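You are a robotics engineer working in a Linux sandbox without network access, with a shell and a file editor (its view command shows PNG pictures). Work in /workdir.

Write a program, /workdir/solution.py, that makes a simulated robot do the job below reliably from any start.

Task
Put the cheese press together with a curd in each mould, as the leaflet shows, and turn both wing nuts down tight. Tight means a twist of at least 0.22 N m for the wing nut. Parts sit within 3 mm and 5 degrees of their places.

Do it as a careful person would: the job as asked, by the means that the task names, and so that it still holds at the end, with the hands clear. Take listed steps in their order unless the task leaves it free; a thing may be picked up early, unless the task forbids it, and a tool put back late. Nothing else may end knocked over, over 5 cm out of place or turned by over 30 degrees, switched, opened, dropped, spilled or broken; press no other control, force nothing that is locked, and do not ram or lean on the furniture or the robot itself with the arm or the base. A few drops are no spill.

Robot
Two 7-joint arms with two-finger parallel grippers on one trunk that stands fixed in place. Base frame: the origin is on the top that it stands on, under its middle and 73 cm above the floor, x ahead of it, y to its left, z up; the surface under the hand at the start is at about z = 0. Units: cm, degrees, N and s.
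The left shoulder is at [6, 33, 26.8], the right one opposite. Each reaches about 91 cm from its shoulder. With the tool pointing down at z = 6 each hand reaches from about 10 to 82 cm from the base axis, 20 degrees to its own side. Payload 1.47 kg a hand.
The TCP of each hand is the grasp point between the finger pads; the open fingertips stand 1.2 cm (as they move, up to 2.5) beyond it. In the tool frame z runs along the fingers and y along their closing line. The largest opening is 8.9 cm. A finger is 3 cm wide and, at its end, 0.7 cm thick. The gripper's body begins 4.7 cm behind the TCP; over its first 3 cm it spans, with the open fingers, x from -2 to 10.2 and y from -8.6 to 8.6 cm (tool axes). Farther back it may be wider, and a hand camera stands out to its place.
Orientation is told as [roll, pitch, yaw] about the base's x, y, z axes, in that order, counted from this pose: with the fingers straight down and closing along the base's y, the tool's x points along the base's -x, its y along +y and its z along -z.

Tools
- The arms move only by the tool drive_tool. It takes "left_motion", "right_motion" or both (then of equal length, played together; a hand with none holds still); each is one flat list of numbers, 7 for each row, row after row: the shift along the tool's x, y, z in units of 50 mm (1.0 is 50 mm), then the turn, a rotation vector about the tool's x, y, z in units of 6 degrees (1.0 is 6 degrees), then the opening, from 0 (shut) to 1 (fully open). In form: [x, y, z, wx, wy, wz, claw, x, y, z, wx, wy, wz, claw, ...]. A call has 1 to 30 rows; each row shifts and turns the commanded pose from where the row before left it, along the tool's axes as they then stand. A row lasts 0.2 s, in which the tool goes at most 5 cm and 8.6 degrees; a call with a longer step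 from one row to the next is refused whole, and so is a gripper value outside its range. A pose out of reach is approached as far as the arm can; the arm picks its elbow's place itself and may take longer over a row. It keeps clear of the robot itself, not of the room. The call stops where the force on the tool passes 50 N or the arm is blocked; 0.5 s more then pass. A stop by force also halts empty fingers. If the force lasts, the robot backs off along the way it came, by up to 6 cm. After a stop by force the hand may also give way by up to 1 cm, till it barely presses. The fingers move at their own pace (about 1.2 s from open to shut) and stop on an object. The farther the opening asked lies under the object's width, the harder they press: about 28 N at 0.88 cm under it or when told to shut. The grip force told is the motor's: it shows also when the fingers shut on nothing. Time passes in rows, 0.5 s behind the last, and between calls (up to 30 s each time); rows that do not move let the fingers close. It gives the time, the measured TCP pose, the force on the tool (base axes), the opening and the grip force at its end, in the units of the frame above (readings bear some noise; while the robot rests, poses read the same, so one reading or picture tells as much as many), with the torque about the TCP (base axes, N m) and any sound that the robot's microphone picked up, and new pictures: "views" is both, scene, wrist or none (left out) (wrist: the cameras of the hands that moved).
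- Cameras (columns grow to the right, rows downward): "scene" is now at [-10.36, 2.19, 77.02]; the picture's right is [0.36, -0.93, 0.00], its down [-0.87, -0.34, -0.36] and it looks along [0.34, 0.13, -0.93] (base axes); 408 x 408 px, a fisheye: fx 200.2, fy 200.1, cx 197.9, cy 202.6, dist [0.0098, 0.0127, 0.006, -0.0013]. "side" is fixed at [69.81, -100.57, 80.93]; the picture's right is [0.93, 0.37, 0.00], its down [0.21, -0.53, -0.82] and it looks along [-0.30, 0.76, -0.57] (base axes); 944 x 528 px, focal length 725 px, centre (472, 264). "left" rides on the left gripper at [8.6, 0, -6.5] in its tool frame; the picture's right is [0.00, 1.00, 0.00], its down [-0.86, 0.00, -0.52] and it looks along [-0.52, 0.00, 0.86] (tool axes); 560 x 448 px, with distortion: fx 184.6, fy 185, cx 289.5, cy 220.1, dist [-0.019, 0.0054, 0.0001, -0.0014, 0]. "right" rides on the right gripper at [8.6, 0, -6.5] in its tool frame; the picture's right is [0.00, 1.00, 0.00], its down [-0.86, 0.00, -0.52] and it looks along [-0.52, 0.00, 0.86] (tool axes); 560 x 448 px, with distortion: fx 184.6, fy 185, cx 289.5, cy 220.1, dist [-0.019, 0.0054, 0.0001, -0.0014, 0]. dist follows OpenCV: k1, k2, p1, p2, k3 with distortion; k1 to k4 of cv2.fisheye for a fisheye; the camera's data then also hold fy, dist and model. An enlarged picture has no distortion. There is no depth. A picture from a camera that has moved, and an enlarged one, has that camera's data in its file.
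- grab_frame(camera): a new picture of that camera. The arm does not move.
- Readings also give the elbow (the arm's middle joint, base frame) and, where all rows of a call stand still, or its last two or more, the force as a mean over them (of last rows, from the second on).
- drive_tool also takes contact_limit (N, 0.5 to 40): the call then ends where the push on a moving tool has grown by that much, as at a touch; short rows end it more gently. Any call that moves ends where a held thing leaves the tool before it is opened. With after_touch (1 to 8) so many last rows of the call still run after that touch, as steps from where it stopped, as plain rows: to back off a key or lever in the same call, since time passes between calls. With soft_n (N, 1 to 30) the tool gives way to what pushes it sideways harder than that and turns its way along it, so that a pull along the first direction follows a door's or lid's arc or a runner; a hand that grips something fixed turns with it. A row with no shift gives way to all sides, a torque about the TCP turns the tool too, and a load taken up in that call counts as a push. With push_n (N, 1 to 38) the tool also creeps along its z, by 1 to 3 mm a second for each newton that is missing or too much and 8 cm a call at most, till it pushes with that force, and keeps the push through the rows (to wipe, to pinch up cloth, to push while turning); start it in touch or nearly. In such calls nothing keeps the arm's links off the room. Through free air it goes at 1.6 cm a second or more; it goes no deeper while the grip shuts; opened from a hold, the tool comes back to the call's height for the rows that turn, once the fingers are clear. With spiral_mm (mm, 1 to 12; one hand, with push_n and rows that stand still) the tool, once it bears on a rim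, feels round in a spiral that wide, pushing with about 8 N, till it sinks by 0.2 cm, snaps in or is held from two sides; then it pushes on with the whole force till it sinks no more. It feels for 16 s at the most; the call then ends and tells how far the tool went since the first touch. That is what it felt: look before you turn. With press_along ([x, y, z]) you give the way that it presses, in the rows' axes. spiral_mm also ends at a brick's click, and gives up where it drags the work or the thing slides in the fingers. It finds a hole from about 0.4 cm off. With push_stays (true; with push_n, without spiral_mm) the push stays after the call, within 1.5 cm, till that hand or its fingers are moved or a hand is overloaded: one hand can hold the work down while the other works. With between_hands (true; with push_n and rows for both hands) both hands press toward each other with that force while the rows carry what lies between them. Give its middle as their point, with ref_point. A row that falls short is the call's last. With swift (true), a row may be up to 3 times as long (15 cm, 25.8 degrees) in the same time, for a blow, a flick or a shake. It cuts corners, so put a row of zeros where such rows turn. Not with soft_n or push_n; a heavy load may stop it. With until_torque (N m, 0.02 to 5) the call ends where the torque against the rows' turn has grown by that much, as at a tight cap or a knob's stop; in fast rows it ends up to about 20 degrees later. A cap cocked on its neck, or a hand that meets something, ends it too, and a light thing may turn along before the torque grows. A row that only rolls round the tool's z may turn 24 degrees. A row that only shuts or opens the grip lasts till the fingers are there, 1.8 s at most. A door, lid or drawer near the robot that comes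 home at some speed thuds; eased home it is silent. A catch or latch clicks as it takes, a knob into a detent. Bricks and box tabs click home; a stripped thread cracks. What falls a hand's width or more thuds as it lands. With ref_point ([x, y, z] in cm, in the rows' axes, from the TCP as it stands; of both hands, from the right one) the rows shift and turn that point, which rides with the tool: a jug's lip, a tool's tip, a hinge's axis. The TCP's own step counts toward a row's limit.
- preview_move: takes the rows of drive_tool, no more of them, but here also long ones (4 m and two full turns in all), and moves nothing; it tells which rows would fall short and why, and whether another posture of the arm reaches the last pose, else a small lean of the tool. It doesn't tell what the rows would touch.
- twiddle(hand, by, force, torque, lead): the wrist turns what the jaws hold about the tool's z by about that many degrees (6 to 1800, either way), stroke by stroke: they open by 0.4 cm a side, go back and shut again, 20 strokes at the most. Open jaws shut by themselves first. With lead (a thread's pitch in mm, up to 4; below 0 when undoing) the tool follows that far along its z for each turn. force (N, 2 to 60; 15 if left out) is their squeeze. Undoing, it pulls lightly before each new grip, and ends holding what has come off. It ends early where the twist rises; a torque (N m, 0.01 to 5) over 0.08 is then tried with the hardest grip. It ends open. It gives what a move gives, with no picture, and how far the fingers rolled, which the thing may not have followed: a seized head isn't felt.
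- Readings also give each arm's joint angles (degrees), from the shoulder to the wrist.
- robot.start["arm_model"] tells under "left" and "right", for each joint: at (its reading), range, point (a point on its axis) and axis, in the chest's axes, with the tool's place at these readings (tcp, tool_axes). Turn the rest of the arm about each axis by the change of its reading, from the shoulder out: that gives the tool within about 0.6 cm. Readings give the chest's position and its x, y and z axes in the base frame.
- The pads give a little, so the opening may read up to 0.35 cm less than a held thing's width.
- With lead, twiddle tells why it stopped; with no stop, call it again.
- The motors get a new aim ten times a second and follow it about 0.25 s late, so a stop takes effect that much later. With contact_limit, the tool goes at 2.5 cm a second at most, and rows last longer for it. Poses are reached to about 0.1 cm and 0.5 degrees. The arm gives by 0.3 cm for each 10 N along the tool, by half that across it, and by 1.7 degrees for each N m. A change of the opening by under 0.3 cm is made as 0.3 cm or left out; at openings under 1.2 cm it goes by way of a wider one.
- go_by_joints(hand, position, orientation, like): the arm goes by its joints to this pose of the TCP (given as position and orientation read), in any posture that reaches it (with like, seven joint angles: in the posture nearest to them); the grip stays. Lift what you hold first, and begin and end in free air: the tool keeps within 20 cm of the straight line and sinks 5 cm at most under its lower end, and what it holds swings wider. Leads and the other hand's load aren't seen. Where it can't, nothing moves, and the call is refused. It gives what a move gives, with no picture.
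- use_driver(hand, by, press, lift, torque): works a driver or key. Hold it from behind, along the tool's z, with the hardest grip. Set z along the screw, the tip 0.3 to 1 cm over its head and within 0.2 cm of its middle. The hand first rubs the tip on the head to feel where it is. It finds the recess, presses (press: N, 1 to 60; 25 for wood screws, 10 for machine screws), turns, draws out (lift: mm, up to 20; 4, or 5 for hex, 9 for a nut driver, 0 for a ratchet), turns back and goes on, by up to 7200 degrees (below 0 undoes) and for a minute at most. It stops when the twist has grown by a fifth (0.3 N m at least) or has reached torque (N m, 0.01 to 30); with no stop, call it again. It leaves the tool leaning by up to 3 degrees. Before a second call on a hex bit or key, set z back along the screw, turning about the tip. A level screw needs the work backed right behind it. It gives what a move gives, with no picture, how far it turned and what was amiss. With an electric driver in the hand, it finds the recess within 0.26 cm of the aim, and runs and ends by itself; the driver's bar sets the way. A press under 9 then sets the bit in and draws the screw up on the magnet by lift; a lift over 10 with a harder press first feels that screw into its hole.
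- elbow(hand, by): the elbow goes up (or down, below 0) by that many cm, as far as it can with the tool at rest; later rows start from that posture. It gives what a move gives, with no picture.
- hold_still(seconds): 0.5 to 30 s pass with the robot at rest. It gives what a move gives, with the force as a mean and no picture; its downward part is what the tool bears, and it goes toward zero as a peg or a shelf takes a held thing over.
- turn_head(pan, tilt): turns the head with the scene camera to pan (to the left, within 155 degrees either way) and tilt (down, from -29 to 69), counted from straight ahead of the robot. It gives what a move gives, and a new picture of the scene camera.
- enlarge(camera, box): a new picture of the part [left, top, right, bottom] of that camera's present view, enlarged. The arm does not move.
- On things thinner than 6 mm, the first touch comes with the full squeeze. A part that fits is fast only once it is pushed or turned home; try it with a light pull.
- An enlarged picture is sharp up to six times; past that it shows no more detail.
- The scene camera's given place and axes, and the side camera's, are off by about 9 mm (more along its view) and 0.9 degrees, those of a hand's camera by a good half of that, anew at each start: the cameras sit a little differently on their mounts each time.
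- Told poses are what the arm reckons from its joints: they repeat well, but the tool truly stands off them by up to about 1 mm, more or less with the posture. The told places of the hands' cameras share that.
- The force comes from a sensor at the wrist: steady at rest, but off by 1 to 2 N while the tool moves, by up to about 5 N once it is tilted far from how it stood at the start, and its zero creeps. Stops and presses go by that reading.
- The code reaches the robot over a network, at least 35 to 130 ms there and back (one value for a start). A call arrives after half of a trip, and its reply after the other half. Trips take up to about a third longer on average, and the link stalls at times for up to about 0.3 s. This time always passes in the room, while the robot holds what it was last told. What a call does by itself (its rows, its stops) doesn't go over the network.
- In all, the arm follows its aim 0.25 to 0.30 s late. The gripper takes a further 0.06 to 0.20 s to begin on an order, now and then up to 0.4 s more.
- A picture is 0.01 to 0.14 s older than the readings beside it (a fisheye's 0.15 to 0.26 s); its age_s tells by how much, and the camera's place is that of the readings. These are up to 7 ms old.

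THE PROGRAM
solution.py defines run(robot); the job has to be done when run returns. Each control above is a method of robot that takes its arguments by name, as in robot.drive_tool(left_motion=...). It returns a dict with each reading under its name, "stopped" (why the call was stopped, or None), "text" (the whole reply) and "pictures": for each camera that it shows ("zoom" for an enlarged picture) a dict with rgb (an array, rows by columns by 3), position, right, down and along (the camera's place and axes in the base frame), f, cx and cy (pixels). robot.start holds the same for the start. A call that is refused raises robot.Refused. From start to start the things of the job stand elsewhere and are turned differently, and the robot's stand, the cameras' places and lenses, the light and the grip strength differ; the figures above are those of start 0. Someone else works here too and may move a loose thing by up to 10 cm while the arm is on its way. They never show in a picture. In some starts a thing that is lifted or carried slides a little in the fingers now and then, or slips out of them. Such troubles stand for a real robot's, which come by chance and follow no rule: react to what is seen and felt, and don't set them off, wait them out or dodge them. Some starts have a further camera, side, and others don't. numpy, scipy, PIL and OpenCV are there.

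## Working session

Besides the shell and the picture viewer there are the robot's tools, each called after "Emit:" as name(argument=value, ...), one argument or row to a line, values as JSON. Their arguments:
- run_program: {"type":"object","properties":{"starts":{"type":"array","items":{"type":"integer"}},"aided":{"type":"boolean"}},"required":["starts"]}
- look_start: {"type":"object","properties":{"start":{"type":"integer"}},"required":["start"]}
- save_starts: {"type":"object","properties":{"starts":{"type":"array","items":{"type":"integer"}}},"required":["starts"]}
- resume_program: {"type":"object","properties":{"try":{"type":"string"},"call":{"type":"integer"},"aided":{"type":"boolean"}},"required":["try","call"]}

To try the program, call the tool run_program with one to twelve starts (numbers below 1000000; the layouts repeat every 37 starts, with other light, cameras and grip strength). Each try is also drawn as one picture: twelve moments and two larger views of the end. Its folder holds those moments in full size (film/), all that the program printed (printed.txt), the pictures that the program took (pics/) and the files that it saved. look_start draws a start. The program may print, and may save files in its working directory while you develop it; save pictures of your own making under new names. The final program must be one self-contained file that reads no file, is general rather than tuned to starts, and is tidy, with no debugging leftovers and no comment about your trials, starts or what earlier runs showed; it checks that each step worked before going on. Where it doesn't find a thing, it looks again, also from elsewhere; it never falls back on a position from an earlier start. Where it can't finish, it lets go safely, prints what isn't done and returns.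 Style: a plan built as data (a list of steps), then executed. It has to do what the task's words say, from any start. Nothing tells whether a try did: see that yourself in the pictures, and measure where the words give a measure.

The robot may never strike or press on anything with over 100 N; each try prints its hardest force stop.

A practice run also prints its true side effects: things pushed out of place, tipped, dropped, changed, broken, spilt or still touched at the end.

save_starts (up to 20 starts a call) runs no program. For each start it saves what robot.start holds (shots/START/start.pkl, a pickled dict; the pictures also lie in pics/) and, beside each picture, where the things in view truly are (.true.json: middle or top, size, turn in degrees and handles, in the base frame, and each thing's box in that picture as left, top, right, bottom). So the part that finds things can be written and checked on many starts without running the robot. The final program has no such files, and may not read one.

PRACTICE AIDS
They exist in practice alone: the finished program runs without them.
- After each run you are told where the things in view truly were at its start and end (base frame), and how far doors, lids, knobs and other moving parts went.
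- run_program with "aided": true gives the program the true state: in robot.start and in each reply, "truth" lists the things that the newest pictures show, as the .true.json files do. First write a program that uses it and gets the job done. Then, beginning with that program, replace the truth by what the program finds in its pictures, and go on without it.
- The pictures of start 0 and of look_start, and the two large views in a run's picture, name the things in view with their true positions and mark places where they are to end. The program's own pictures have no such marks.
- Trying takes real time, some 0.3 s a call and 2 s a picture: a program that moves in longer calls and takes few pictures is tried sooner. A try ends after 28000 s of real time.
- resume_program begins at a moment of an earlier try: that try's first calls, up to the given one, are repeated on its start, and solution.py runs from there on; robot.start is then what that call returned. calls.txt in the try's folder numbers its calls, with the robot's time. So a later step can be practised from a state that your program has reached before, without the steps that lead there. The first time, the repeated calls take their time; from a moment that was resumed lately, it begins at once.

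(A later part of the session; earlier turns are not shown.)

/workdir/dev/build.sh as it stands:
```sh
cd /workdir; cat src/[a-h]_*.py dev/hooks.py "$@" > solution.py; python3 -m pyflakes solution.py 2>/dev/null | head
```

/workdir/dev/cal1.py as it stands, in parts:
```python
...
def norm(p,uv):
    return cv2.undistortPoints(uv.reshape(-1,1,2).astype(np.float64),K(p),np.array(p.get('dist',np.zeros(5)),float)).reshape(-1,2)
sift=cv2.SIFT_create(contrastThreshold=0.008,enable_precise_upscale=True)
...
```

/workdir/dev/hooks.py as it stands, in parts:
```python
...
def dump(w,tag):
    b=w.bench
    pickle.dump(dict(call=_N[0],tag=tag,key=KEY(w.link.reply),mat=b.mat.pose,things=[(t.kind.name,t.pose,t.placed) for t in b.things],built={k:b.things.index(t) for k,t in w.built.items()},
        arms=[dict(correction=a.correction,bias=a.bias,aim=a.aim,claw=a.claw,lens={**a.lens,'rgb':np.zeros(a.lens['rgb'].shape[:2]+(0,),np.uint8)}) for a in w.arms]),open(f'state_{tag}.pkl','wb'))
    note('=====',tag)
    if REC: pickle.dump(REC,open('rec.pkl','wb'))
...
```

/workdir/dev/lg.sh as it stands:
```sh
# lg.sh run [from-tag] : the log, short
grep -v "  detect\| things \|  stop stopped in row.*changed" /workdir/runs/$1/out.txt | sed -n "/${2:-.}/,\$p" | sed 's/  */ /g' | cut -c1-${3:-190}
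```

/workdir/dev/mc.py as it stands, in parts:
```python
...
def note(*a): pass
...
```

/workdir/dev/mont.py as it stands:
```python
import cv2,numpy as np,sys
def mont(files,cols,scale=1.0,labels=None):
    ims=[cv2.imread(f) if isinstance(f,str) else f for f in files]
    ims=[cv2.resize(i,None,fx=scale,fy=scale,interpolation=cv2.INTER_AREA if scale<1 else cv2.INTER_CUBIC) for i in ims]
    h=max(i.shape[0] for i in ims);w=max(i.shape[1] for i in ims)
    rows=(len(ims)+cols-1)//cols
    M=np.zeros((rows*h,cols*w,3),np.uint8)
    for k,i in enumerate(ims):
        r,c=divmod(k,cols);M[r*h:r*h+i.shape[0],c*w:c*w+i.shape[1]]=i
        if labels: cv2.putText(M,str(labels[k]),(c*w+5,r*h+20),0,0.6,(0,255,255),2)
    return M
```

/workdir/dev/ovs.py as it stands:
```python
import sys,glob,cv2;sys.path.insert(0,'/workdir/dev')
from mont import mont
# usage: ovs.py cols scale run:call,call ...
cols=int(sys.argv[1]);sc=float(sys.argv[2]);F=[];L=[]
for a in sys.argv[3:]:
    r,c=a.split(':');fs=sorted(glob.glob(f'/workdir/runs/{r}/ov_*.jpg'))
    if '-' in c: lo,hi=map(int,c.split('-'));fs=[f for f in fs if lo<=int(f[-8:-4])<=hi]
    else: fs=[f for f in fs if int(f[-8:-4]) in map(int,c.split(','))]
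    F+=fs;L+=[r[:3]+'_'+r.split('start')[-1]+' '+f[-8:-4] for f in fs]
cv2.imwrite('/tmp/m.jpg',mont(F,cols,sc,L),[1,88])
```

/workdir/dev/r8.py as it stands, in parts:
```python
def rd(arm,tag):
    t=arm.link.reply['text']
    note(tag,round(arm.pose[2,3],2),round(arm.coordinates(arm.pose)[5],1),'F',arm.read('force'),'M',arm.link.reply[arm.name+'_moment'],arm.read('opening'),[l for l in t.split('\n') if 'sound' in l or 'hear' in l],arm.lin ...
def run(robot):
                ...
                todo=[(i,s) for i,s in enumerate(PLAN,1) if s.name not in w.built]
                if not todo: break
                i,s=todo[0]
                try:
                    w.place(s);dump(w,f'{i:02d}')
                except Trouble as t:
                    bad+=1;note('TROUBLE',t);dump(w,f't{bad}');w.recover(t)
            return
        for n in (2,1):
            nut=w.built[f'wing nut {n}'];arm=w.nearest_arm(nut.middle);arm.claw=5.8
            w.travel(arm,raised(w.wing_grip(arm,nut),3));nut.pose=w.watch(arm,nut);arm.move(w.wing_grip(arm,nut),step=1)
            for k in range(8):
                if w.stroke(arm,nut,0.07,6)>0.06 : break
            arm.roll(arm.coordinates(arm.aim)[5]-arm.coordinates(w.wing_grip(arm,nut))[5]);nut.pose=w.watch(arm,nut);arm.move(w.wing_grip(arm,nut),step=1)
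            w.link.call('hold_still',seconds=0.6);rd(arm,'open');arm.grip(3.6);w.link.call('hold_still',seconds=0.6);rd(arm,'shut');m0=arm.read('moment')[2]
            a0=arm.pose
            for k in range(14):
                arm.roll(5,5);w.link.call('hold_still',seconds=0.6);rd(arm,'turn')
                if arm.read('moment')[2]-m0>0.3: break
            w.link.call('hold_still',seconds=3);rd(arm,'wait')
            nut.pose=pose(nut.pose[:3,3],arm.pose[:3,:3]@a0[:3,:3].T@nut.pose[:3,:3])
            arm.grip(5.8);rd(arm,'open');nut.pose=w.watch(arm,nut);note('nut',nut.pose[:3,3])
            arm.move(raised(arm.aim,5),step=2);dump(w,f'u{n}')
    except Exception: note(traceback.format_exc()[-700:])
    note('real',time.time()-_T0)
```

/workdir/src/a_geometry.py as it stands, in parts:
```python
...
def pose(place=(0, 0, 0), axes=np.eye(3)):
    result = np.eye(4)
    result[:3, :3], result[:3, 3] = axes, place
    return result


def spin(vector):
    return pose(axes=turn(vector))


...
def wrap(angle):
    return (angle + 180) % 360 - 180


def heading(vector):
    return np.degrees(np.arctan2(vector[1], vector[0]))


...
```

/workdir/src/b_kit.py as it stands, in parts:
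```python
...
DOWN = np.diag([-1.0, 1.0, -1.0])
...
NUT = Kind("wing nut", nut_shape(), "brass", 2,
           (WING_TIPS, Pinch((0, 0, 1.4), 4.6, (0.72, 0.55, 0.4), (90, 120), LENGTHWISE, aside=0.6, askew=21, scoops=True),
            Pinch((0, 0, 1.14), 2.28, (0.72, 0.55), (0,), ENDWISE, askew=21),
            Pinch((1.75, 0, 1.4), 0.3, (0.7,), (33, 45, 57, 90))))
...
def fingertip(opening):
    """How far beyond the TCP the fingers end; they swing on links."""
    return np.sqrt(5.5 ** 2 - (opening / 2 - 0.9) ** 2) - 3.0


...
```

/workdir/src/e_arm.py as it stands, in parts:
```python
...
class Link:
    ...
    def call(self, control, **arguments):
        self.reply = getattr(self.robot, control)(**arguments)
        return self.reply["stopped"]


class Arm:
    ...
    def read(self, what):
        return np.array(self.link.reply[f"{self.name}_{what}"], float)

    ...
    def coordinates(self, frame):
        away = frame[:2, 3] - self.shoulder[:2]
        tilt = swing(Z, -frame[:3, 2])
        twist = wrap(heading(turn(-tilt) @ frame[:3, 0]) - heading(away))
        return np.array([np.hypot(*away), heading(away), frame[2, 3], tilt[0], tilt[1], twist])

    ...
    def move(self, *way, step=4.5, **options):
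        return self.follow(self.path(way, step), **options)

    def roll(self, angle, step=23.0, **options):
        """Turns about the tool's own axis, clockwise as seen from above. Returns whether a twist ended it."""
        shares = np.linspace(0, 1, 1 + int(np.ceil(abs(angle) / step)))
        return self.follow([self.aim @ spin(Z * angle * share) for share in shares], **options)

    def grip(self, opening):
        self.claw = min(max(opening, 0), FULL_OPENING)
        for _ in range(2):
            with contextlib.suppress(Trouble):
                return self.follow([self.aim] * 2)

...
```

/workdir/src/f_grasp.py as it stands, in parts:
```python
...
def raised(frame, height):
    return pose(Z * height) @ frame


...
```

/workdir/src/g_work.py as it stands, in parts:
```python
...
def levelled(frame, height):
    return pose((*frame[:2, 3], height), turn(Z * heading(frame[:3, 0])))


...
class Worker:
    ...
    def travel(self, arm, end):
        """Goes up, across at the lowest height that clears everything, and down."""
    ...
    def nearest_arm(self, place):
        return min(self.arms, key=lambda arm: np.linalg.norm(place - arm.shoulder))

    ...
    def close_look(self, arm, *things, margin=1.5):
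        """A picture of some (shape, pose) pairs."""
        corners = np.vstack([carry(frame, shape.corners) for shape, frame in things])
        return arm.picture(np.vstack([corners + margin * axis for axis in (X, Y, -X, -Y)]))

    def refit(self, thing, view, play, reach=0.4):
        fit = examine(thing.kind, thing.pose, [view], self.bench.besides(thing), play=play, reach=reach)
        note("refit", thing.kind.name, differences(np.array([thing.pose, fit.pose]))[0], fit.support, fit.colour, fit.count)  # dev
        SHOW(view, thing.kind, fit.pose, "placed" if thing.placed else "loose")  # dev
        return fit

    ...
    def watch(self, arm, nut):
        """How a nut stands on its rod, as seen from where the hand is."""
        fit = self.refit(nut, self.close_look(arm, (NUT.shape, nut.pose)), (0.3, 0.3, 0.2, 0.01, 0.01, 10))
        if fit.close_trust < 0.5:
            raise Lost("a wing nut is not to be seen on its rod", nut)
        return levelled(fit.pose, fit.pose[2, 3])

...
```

```bash
cd /workdir && bash dev/lg.sh 026_start2 . 150 | grep -av "refit\|  *stop "; grep -a " nut \[" runs/025_start2/out.txt | tail -n 3
```

```text
 0.0 #0 resume 0.03 s2
1078.5 #750 stroke False 0.03 90.01 -89.94 [-5.5 2.5 3.5] [-0.08 -0.02 0.04] 4.6
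1080.1 #752 nut [35.99 18.1 17.69] [35.75 18.24 17.6 ] 179.62
1096.4 #760 stroke False 0.01 90.30 -89.77 [0.1 0.3 0.3] [-0.02 0. 0.01] 4.56
1097.6 #762 nut [36.02 18.1 17.59] [35.76 18.21 17.55] -179.18
1107.0 #769 stroke True -0.05 89.58 64.86 [-0.3 0.6 0.2] [-0.07 -0.06 -0.04] 4.56
1108.2 #771 nut [36.05 18.07 17.52] [35.99 18.05 17.52] 24.83
1114.8 #778 stroke True -0.05 64.93 60.83 [-0.4 1. 0.6] [-0.12 -0.03 -0.03] 4.56
1116.0 #780 nut [35.98 18.04 17.51] [35.96 18.06 17.51] 4.31
1122.4 #787 stroke True -0.05 60.87 58.07 [-0.1 0.7 0.3] [-0.1 -0.04 -0.04] 4.56
1123.6 #789 nut [35.95 18.05 17.51] [35.96 18.05 17.51] 2.75
1130.0 #796 stroke True -0.04 58.06 54.46 [0.3 0.9 0.1] [-0.1 0.03 -0.03] 4.56
1131.2 #798 nut [35.96 18.01 17.5 ] [35.97 18.04 17.47] 3.14
1137.5 #805 stroke True -0.07 54.46 51.99 [-0.2 0.4 0.3] [-0.03 -0.01 -0.05] 4.56
1138.8 #807 nut [35.94 18.02 17.49] [35.93 18.03 17.48] 2.70
1145.1 #814 stroke True -0.08 51.96 49.96 [0.4 0.5 0. ] [-0.06 0.03 -0.05] 4.56
1146.3 #816 nut [35.93 18.03 17.5 ] [35.94 18.05 17.52] 1.92
1149.5 #820 open 20.33 50.10 F [0.1 0.5 0. ] M [-0.06, 0.01, 0.01] 5.85 [] None
1152.1 #822 shut 20.32 50.00 F [-1.3 3.2 1.2] M [-0.04, 0.02, 0.02] 4.56 [] None
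1154.0 #824 turn 20.32 45.10 F [-2. 2.7 1.7] M [0.17, 0.02, 0.13] 4.56 [] None
1156.0 #826 turn 20.32 40.20 F [-1.9 3.9 0.9] M [-0.11, -0.05, 0.14] 4.56 [] None
1157.9 #828 turn 20.31 35.40 F [-1.8 3. 1.2] M [0.24, 0.04, 0.16] 4.56 [] None
1159.9 #830 turn 20.31 30.30 F [-1.6 3.7 0.9] M [0.06, 0.01, 0.15] 4.56 [] None
1161.8 #832 turn 20.31 25.40 F [-1.7 3.5 0.7] M [-0.03, -0.02, 0.15] 4.56 [] None
1163.8 #834 turn 20.30 20.40 F [-0.3 3.2 -0.1] M [-0.05, 0.01, 0.19] 4.6 [] None
1166.3 #836 turn 20.29 15.30 F [ 1.8 3.6 -0.1] M [0.07, -0.06, 0.12] 4.6 [] None
1168.3 #838 turn 20.28 10.30 F [-1.4 4.1 0.7] M [-0.02, 0.04, 0.18] 4.56 [] None
1170.2 #840 turn 20.28 4.90 F [ 1.3 2.8 -0.1] M [-0.03, -0.09, 0.08] 4.52 [] None
1172.2 #842 turn 20.29 0.10 F [ 0.2 3.3 -0.1] M [-0.03, -0.01, -0.03] 4.45 [] None
1174.1 #844 turn 20.30 -5.30 F [0.4 0.9 0.3] M [-0.14, 0.01, -0.06] 4.29 [] None
1176.1 #846 turn 20.30 -10.20 F [-1.1 3.5 1. ] M [-0.12, -0.01, -0.1] 4.1 [] None
1178.6 #848 turn 20.31 -15.20 F [-0.3 0.6 -0.1] M [-0.08, -0.05, -0.15] 3.88 [] None
1179.9 #849 Traceback (most recent call last):
 File "solution.py", line 1788, in run
 arm.roll(5,5);w.link.call('hold_still',seconds=0.6);rd(arm,'turn')
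 ~~~~~~~~^^^^^
 File "solution.py", line 854, in roll
 return self.follow([self.aim @ spin(Z * angle * share) for share in shares], **options)
 ~~~~~~~~~~~^^^^^^^^^^^^^^^^^^^^^^^^^^^^^^^^^^^^^^^^^^^^^^^^^^^^^^^^^^^^^^^^^^^^^
 File "solution.py", line 845, in follow
 raise Trouble(f"the {self.name} hand did not get there: {stopped or 'it fell short'}")
<run_path>.Trouble: the left hand did not get there: stopped in row 1 (left hand): the held thing left the tool; the commanded pose is now the measure

1179.9 #849 real 2231.97
1049.2 #732 refit wing nut [-0.33  0.01 -0.04  0.   -0.    0.1 ] 0.88 0.93 81
1058.5 #739 refit wing nut [-0.14 -0.   -0.02 -0.   -0.   -0.42] 0.98 0.97 76
1058.5 #739 nut [35.98 18.09 17.72] [35.71 18.22 17.7 ] 179.72
```

```bash
cd /workdir
python3 - <<'E'
s=open('/workdir/dev/r8.py').read()
a=s.index("        for n in (2,1):");b=s.index("    except Exception")
s=s[:a]+'''        for n in (2,1):
            nut=w.built[f'wing nut {n}'];arm=w.nearest_arm(nut.middle);arm.claw=5.8
            def hub(): return min((nut.pose@spin(Z*a)@pose((0,0,0.4+fingertip(1.72)),DOWN) for a in (0,180)),key=lambda t:abs(wrap(arm.coordinates(t)[5]-40)))
            w.travel(arm,raised(hub(),3));nut.pose=w.watch(arm,nut);arm.move(hub(),step=1)
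            def look(tag):
                f=w.refit(nut,w.close_look(arm,(NUT.shape,nut.pose)),(0.2,0.2,0.1,0.01,0.01,10));nut.pose=levelled(f.pose,f.pose[2,3])
                note('   ',tag,nut.pose[:3,3],'nut',heading(nut.pose[:3,0]),'rel',wrap(2*(heading(nut.pose[:3,0])-heading(arm.pose[:3,0])))/2,f.support)
            def go(angle,step,**o):
                a0=arm.pose;st=arm.roll(angle,step,**o);nut.pose=pose(nut.pose[:3,3],arm.pose[:3,:3]@a0[:3,:3].T@nut.pose[:3,:3]);return st
            def mean():
                m=[]
                for _ in range(3): w.link.call('hold_still',seconds=0.5);m.append(arm.read('moment')[2])
                return m
            for k in range(8):
                arm.roll(arm.coordinates(arm.aim)[5]-arm.coordinates(hub())[5]);look('back');arm.move(hub(),step=1);rd(arm,'open');m0=arm.read('moment')[2]
                arm.grip(0);rd(arm,'shut')
                st=go(arm.coordinates(arm.aim)[5]+90,8,until_torque=0.1);rd(arm,'stroke');look('end')
                if st and arm.coordinates(arm.aim)[5]>-20: break
                arm.grip(5.8)
            for k in range(14):
                go(8,8);m=mean();rd(arm,'turn');note('   ',m);look('t')
                if np.mean(m)-m0>0.36: break
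            arm.grip(5.8);rd(arm,'open');look('free')
            arm.move(raised(arm.aim,5),step=2);dump(w,f'u{n}')
'''+s[b:]
open('/workdir/dev/r8.py','w').write(s)
E
bash dev/build.sh dev/r8.py
```

```text
(no output)
```

Emit:
resume_program(
  try="025_start2",
  call=740,
)

```text
start 2: the program ran to its end; ended at 1284 s after 225 calls; force stops 0; side effects: none; picture: runs/027_start2/film.png
truly, at the start (base frame, cm): blue whey pan middle [26.0, 34.5, 2.0], turned -90.0 degrees; mould holder middle [38.8, 34.5, 2.7], turned -90.0 degrees; cheese mould middle [21.4, -17.9, 4.3], turned -46.0 degrees; curd round middle [31.3, -17.9, 3.1], turned 8.0 degrees; wooden plunger middle [42.8, -25.3, 4.6], turned -5.0 degrees; cheese mould middle [24.5, -26.5, 4.3], turned -90.0 degrees; curd round middle [33.5, -24.6, 3.1], turned -102.0 degrees; wooden plunger middle [49.8, -25.4, 4.6], turned -164.0 degrees; cheese mould middle [24.5, -35.0, 4.3], turned -90.0 degrees; curd round middle [33.2, -35.0, 3.1], turned -90.0 degrees; wooden plunger middle [41.5, -35.0, 4.6], turned -90.0 degrees; pale guide bar middle [17.3, 5.0, 0.7], turned -92.0 degrees; dark press bar middle [47.5, 4.0, 1.9], turned -90.0 degrees; red spacer middle [48.0, 31.0, 5.0], turned -90.0 degrees; thick washer middle [48.0, 43.0, 2.1], turned -90.0 degrees; red spacer middle [48.0, 25.5, 5.0], turned -90.0 degrees
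truly, at the end (base frame, cm): blue whey pan middle [35.5, 3.8, 4.1], turned -91.0 degrees; mould holder middle [35.5, 3.9, 5.2], turned -91.0 degrees; cheese mould middle [35.5, 4.1, 6.7], turned -50.0 degrees; curd round middle [35.6, 10.5, 6.0], turned 31.0 degrees; wooden plunger middle [35.6, 4.0, 11.7], turned -3.0 degrees; cheese mould middle [35.6, -2.9, 6.7], turned -89.0 degrees; wooden plunger middle [35.7, 10.5, 11.7], turned -165.0 degrees; cheese mould middle [35.6, 10.6, 6.7], turned -80.0 degrees; wooden plunger middle [35.7, -2.8, 11.7], turned -93.0 degrees; pale guide bar middle [35.7, 3.9, 12.3], turned -91.0 degrees; dark press bar middle [35.6, 3.9, 16.2], turned -91.0 degrees; red spacer middle [35.5, -10.2, 7.6], turned -92.0 degrees; thick washer middle [35.8, 18.2, 17.3], turned -87.0 degrees; red spacer middle [35.9, 18.1, 7.6], turned -70.0 degrees; thick washer middle [35.3, -10.2, 17.4], turned -83.0 degrees; wing nut middle [35.4, -10.2, 18.8], turned 49.0 degrees
```

```bash
cd /workdir && bash dev/lg.sh 027_start2 . 130 | grep -av "refit\|  *stop " | sed 's/np.float64//g; s/\[\] None//'
```

```text
 0.0 #0 resume 0.03 s2
1064.5 #745 back [35.97 17.94 17.87] nut -26.37 rel 0.03 0.92
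1065.6 #746 open 21.02 0.30 F [-0.2 0.3 0. ] M [-0.05, -0.02, 0.0] 5.85 
1067.2 #747 shut 21.02 0.20 F [ 1.2 3.5 -0.3] M [-0.02, -0.03, 0.02] 1.79 
1070.2 #748 stroke 20.98 -90.20 F [-5.6 0. 0.3] M [-0.14, 0.15, 0.05] 1.79 
1070.2 #749 end [35.68 18.01 17.89] nut -116.92 rel 0.18 0.89
1074.4 #752 back [36.14 18.3 17.84] nut -116.94 rel -0.04 0.87
1075.4 #753 open 21.04 89.10 F [ 0.3 0.6 -0.1] M [-0.09, 0.04, 0.0] 5.85 
1077.0 #754 shut 21.00 89.00 F [-4.7 2.4 1.1] M [0.03, 0.08, 0.0] 1.79 
1084.2 #755 stroke 20.91 -89.80 F [-6.9 -6.3 0.3] M [-0.23, 0.2, 0.05] 1.79 
1084.2 #756 end [35.78 18.11 17.79] nut 63.81 rel 0.21 0.88
1088.7 #759 back [36.22 18.33 17.77] nut 64.02 rel -0.18 0.84
1089.7 #760 open 20.93 89.90 F [0. 0.4 0.2] M [-0.06, 0.01, 0.01] 5.85 
1091.3 #761 shut 20.84 89.90 F [-5.5 3.1 1.1] M [-0.02, 0.1, 0.0] 1.79 
1097.5 #762 stroke 20.80 -31.90 F [-1. 1.1 0.1] M [-0.12, 0.01, -0.03] 1.79 [] STOP
1097.5 #763 end [36.03 18.04 17.72] nut -55.88 rel 2.32 0.81
1100.2 #766 back [36.06 18.01 17.74] nut -57.06 rel -1.06 0.90
1101.2 #767 open 20.67 -30.60 F [-0.1 0.3 0.3] M [-0.04, -0.02, 0.0] 5.85 
1102.8 #768 shut 20.67 -30.60 F [2. 2. 0.] M [-0.04, -0.06, 0.03] 1.79 
1103.8 #769 stroke 20.67 -37.20 F [ 1.7 -0.3 -0.4] M [-0.16, 0.06, -0.08] 1.79 [] STOP
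1103.8 #770 end [36.01 17.98 17.72] nut -60.45 rel 3.25 0.88
1106.5 #773 back [36.02 18.01 17.75] nut -59.85 rel 0.25 0.91
1107.5 #774 open 20.65 -33.10 F [-0.3 0.1 0.1] M [-0.01, -0.03, 0.01] 5.78 
1109.1 #775 shut 20.65 -33.30 F [ 2.4 1.9 -0.3] M [-0.04, 0.0, 0.01] 1.79 
1110.1 #776 stroke 20.65 -37.40 F [0.8 0.5 0.1] M [-0.05, 0.0, -0.05] 1.79 [] STOP
1110.1 #777 end [36.02 17.97 17.74] nut -59.54 rel 4.26 0.88
1112.5 #780 back [36.04 18. 17.77] nut -59.15 rel 0.05 0.88
1113.6 #781 open 20.65 -32.90 F [ 0. 0.9 -0.2] M [-0.12, 0.01, 0.0] 5.78 
1115.2 #782 shut 20.63 -32.80 F [2. 1.5 0.1] M [-0.02, -0.09, 0.01] 1.79 
1116.3 #783 stroke 20.63 -40.60 F [0.9 0.8 0.6] M [0.03, 0.02, -0.08] 1.79 [] STOP
1116.3 #784 end [35.98 17.98 17.75] nut -63.19 rel 3.81 0.89
1118.7 #787 back [36.02 17.97 17.77] nut -62.84 rel -0.04 0.91
1119.8 #788 open 20.65 -36.10 F [-0.1 0.2 -0.1] M [-0.03, -0.01, 0.0] 5.74 
1121.3 #789 shut 20.62 -36.10 F [2.4 1.7 0. ] M [-0.06, -0.07, 0.01] 1.79 
1122.3 #790 stroke 20.63 -40.90 F [ 0.5 0.5 -0.1] M [-0.02, -0.05, -0.06] 1.79 [] STOP
1122.3 #791 end [35.97 17.96 17.76] nut -61.08 rel 6.32 0.91
1124.8 #794 back [36. 17.98 17.77] nut -60.57 rel 0.23 0.91
1125.8 #795 open 20.64 -33.60 F [-0.2 0.6 -0.1] M [-0.07, -0.04, 0.01] 5.78 
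1127.4 #796 shut 20.64 -33.80 F [1.9 1.9 0.1] M [-0.05, -0.06, 0.01] 1.79 
1128.4 #797 stroke 20.64 -38.90 F [ 1. 1. -0.1] M [-0.01, -0.04, -0.06] 1.79 [] STOP
1128.4 #798 end [35.97 17.98 17.78] nut -63.36 rel 2.04 0.89
1134.2 #803 turn 20.63 -46.80 F [-0.2 0.9 0.1] M [-0.13, -0.02, 0.02] 5.81 
1134.2 #803 [(0.02), (0.01), (0.02)]
1134.2 #804 t [35.95 17.97 17.79] nut -63.97 rel 9.43 0.89
1138.4 #808 turn 20.61 -55.00 F [-0.2 0.6 0.2] M [-0.09, -0.03, 0.01] 5.81 
1138.4 #808 [(0.01), (0.0), (0.01)]
1138.4 #809 t [35.86 18. 17.77] nut -63.31 rel 18.19 0.87
1142.6 #813 turn 20.61 -62.90 F [ 0. 0.6 -0.3] M [-0.08, -0.01, 0.01] 5.81 
1142.6 #813 [(0.01), (0.01), (0.01)]
1142.6 #814 t [35.84 18.07 17.75] nut -63.45 rel 26.05 0.89
1146.8 #818 turn 20.59 -70.80 F [-0.2 0.6 0. ] M [-0.09, -0.04, 0.0] 5.81 
1146.8 #818 [(0.01), (0.01), (0.0)]
1146.8 #819 t [35.81 18.14 17.71] nut -63.47 rel 33.93 0.92
1151.0 #823 turn 20.64 -78.90 F [0.3 1.1 0.1] M [-0.15, 0.03, 0.01] 5.81 
1151.0 #823 [(0.01), (0.01), (0.01)]
1151.0 #824 t [35.82 18.17 17.66] nut -63.60 rel 41.80 0.96
1155.2 #828 turn 20.62 -87.00 F [-0.1 0.5 0.4] M [-0.06, -0.02, 0.01] 5.81 
1155.2 #828 [(0.01), (0.0), (0.01)]
1155.2 #829 t [35.8 18.23 17.63] nut -63.51 rel 49.99 0.96
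1159.3 #833 turn 20.61 -94.80 F [0.2 0.5 0. ] M [-0.06, 0.03, 0.01] 5.81 
1159.3 #833 [(0.01), (0.01), (0.01)]
1159.3 #834 t [35.84 18.28 17.6 ] nut -63.54 rel 57.76 0.97
1163.6 #838 turn 20.59 -103.10 F [0. 0.7 0.1] M [-0.09, -0.01, 0.0] 5.81 
1163.6 #838 [(0.0), (0.01), (0.0)]
1163.6 #839 t [35.84 18.3 17.58] nut -63.52 rel 66.08 0.96
1167.8 #843 turn 20.71 -111.00 F [-0.2 0.5 -0.2] M [-0.07, -0.02, 0.0] 5.81 
1167.8 #843 [(0.01), (0.0), (0.0)]
1167.8 #844 t [35.87 18.35 17.56] nut -63.30 rel 74.20 0.93
1172.0 #848 turn 20.70 -118.90 F [-0.3 0.7 -0.3] M [-0.09, -0.05, 0.01] 5.81 
1172.0 #848 [(0.01), (0.01), (0.01)]
1172.0 #849 t [35.89 18.36 17.53] nut -63.26 rel 82.14 0.91
1176.1 #853 turn 20.64 -126.70 F [-0.2 0.8 -0.2] M [-0.11, -0.03, -0.01] 5.81 
1176.1 #853 [(0.0), (0.0), (-0.01)]
1176.1 #854 t [35.92 18.36 17.55] nut -62.41 rel -89.21 0.92
1180.3 #858 turn 20.61 -135.00 F [-0.2 0.6 -0.3] M [-0.08, -0.04, 0.0] 5.81 
1180.3 #858 [(0.0), (0.01), (0.0)]
1180.3 #859 t [35.92 18.39 17.55] nut -62.83 rel -81.33 0.93
1184.5 #863 turn 20.60 -142.80 F [-0.1 0.4 0.1] M [-0.06, -0.01, 0.01] 5.81 
1184.5 #863 [(0.01), (0.01), (0.01)]
1184.5 #864 t [35.93 18.38 17.55] nut -62.89 rel -73.59 0.93
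1188.7 #868 turn 20.58 -150.90 F [-0.6 0.8 -0.4] M [-0.12, -0.09, 0.01] 5.81 
1188.7 #868 [(0.0), (0.0), (0.01)]
1188.7 #869 t [35.92 18.39 17.58] nut -62.97 rel -65.57 0.94
1189.7 #870 open 20.58 -150.90 F [-0.6 0.6 -0.3] M [-0.08, -0.09, 0.0] 5.81 
1189.7 #871 free [35.91 18.39 17.59] nut -62.94 rel -65.54 0.94
1191.3 #872 ===== u2
1206.6 #881 back [ 35.84 -10.15 17.89] nut -142.99 rel -0.29 0.92
1207.7 #882 open 20.90 0.10 F [-0.1 0.1 0. ] M [-0.03, 0.0, -0.01] 5.81 
1209.3 #883 shut 20.90 -0.10 F [-1.4 2. 0.4] M [0.01, 0.07, 0.01] 1.79 
1213.4 #884 stroke 20.88 -66.50 F [ 0.5 -0.1 0.5] M [-0.02, 0.04, -0.04] 1.79 [] STOP
1213.4 #885 end [ 35.85 -10.47 17.88] nut 150.71 rel 0.21 0.91
1217.2 #888 back [ 35.4 -10.19 17.82] nut 150.78 rel -0.32 0.90
1218.2 #889 open 20.72 113.10 F [0. 0.3 0.3] M [-0.05, 0.02, 0.01] 5.85 
1220.2 #890 shut 20.71 113.00 F [0. 0.1 0.3] M [-0.04, 0.03, 0.01] 1.79 
1221.3 #891 stroke 20.72 101.00 F [-0.1 0.5 0.2] M [-0.04, 0.01, -0.07] 1.79 [] STOP
1221.3 #892 end [ 35.4 -10.15 17.84] nut 138.64 rel -0.16 0.89
1225.5 #896 turn 20.72 93.60 F [0.6 1. 0.2] M [-0.01, -0.05, 0.05] 1.79 
1225.5 #896 [(0.05), (0.04), (0.05)]
1225.5 #897 t [ 35.44 -10.08 17.87] nut 131.27 rel -0.13 0.88
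1229.6 #901 turn 20.71 85.40 F [3.5 1.7 0.1] M [-0.06, 0.03, 0.05] 1.79 
1229.6 #901 [(0.07), (0.07), (0.05)]
1229.6 #902 t [ 35.45 -10.04 17.88] nut 123.26 rel 0.06 0.87
1233.8 #906 turn 20.73 77.40 F [3.6 2.4 0.1] M [0.02, 0.06, 0.04] 1.79 
1233.8 #906 [(0.08), (0.05), (0.04)]
1233.8 #907 t [ 35.49 -10.03 17.9 ] nut 115.38 rel 0.18 0.89
1238.0 #911 turn 20.72 69.40 F [3.5 2. 0.3] M [-0.03, 0.06, 0.05] 1.79 
1238.0 #911 [(0.09), (0.08), (0.05)]
1238.0 #912 t [35.51 -9.97 17.9 ] nut 107.80 rel 0.60 0.91
1242.2 #916 turn 20.72 61.30 F [3.3 2. 0. ] M [-0.01, 0.06, 0.04] 1.79 
1242.2 #916 [(0.1), (0.07), (0.04)]
1242.2 #917 t [35.55 -9.97 17.91] nut 100.07 rel 0.97 0.88
1246.5 #921 turn 20.68 53.20 F [ 4.7 3.1 -0.1] M [0.04, -0.22, 0.04] 1.79 
1246.5 #921 [(0.07), (0.05), (0.04)]
1246.5 #922 t [ 35.56 -10.01 17.91] nut 97.16 rel 6.16 0.87
1250.7 #926 turn 20.67 45.30 F [4.1 0.4 0.3] M [-0.08, 0.01, -0.02] 1.71 
1250.7 #926 [(0.01), (-0.01), (-0.02)]
1250.7 #927 t [ 35.61 -10. 17.91] nut 97.19 rel 14.19 0.80
1254.8 #931 turn 20.69 37.70 F [ 3.1 -0.2 0. ] M [0.0, -0.16, 0.06] 1.67 
1254.8 #931 [(0.09), (0.06), (0.06)]
1254.8 #932 t [ 35.67 -10.03 17.89] nut 95.21 rel 19.91 0.89
1259.0 #936 turn 20.69 29.40 F [ 4. -0.2 -0.2] M [-0.08, 0.0, 0.09] 1.67 
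1259.0 #936 [(0.11), (0.1), (0.09)]
1259.0 #937 t [ 35.65 -10.08 17.89] nut 87.33 rel 20.33 0.88
1263.3 #941 turn 20.69 21.60 F [ 3.5 -0.1 0.1] M [-0.03, 0.05, 0.11] 1.67 
1263.3 #941 [(0.13), (0.11), (0.11)]
1263.3 #942 t [ 35.69 -10.1 17.88] nut 79.61 rel 20.41 0.90
1267.5 #946 turn 20.68 13.60 F [ 4. -0.2 -0.2] M [-0.02, 0.04, 0.11] 1.67 
1267.5 #946 [(0.13), (0.12), (0.11)]
1267.5 #947 t [ 35.73 -10.12 17.87] nut 71.77 rel 20.57 0.91
1271.7 #951 turn 20.68 5.70 F [ 4.3 -0.4 0.2] M [-0.05, -0.03, 0.12] 1.67 
1271.7 #951 [(0.14), (0.13), (0.12)]
1271.7 #952 t [ 35.74 -10.15 17.86] nut 63.92 rel 20.72 0.89
1275.9 #956 turn 20.69 -2.60 F [ 4.5 -2.5 0. ] M [-0.06, -0.05, 0.12] 1.67 
1275.9 #956 [(0.16), (0.13), (0.12)]
1275.9 #957 t [ 35.74 -10.2 17.87] nut 56.08 rel 21.08 0.89
1280.0 #961 turn 20.68 -10.20 F [ 4.2 -2.5 0.2] M [-0.12, -0.12, 0.15] 1.67 
1280.0 #961 [(0.14), (0.15), (0.15)]
1280.0 #962 t [ 35.75 -10.2 17.86] nut 48.40 rel 21.00 0.86
1282.3 #963 open 20.66 -10.10 F [-0.2 0.1 0.2] M [-0.04, -0.01, 0.0] 5.85 
1282.3 #964 free [ 35.74 -10.21 17.86] nut 48.89 rel 21.39 0.89
1283.7 #965 ===== u1
1283.7 #965 real 781.40
```

```bash
cd /workdir
python3 dev/ovs.py 3 0.75 027_start2:773,824,854
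```

```text
(no output)
```

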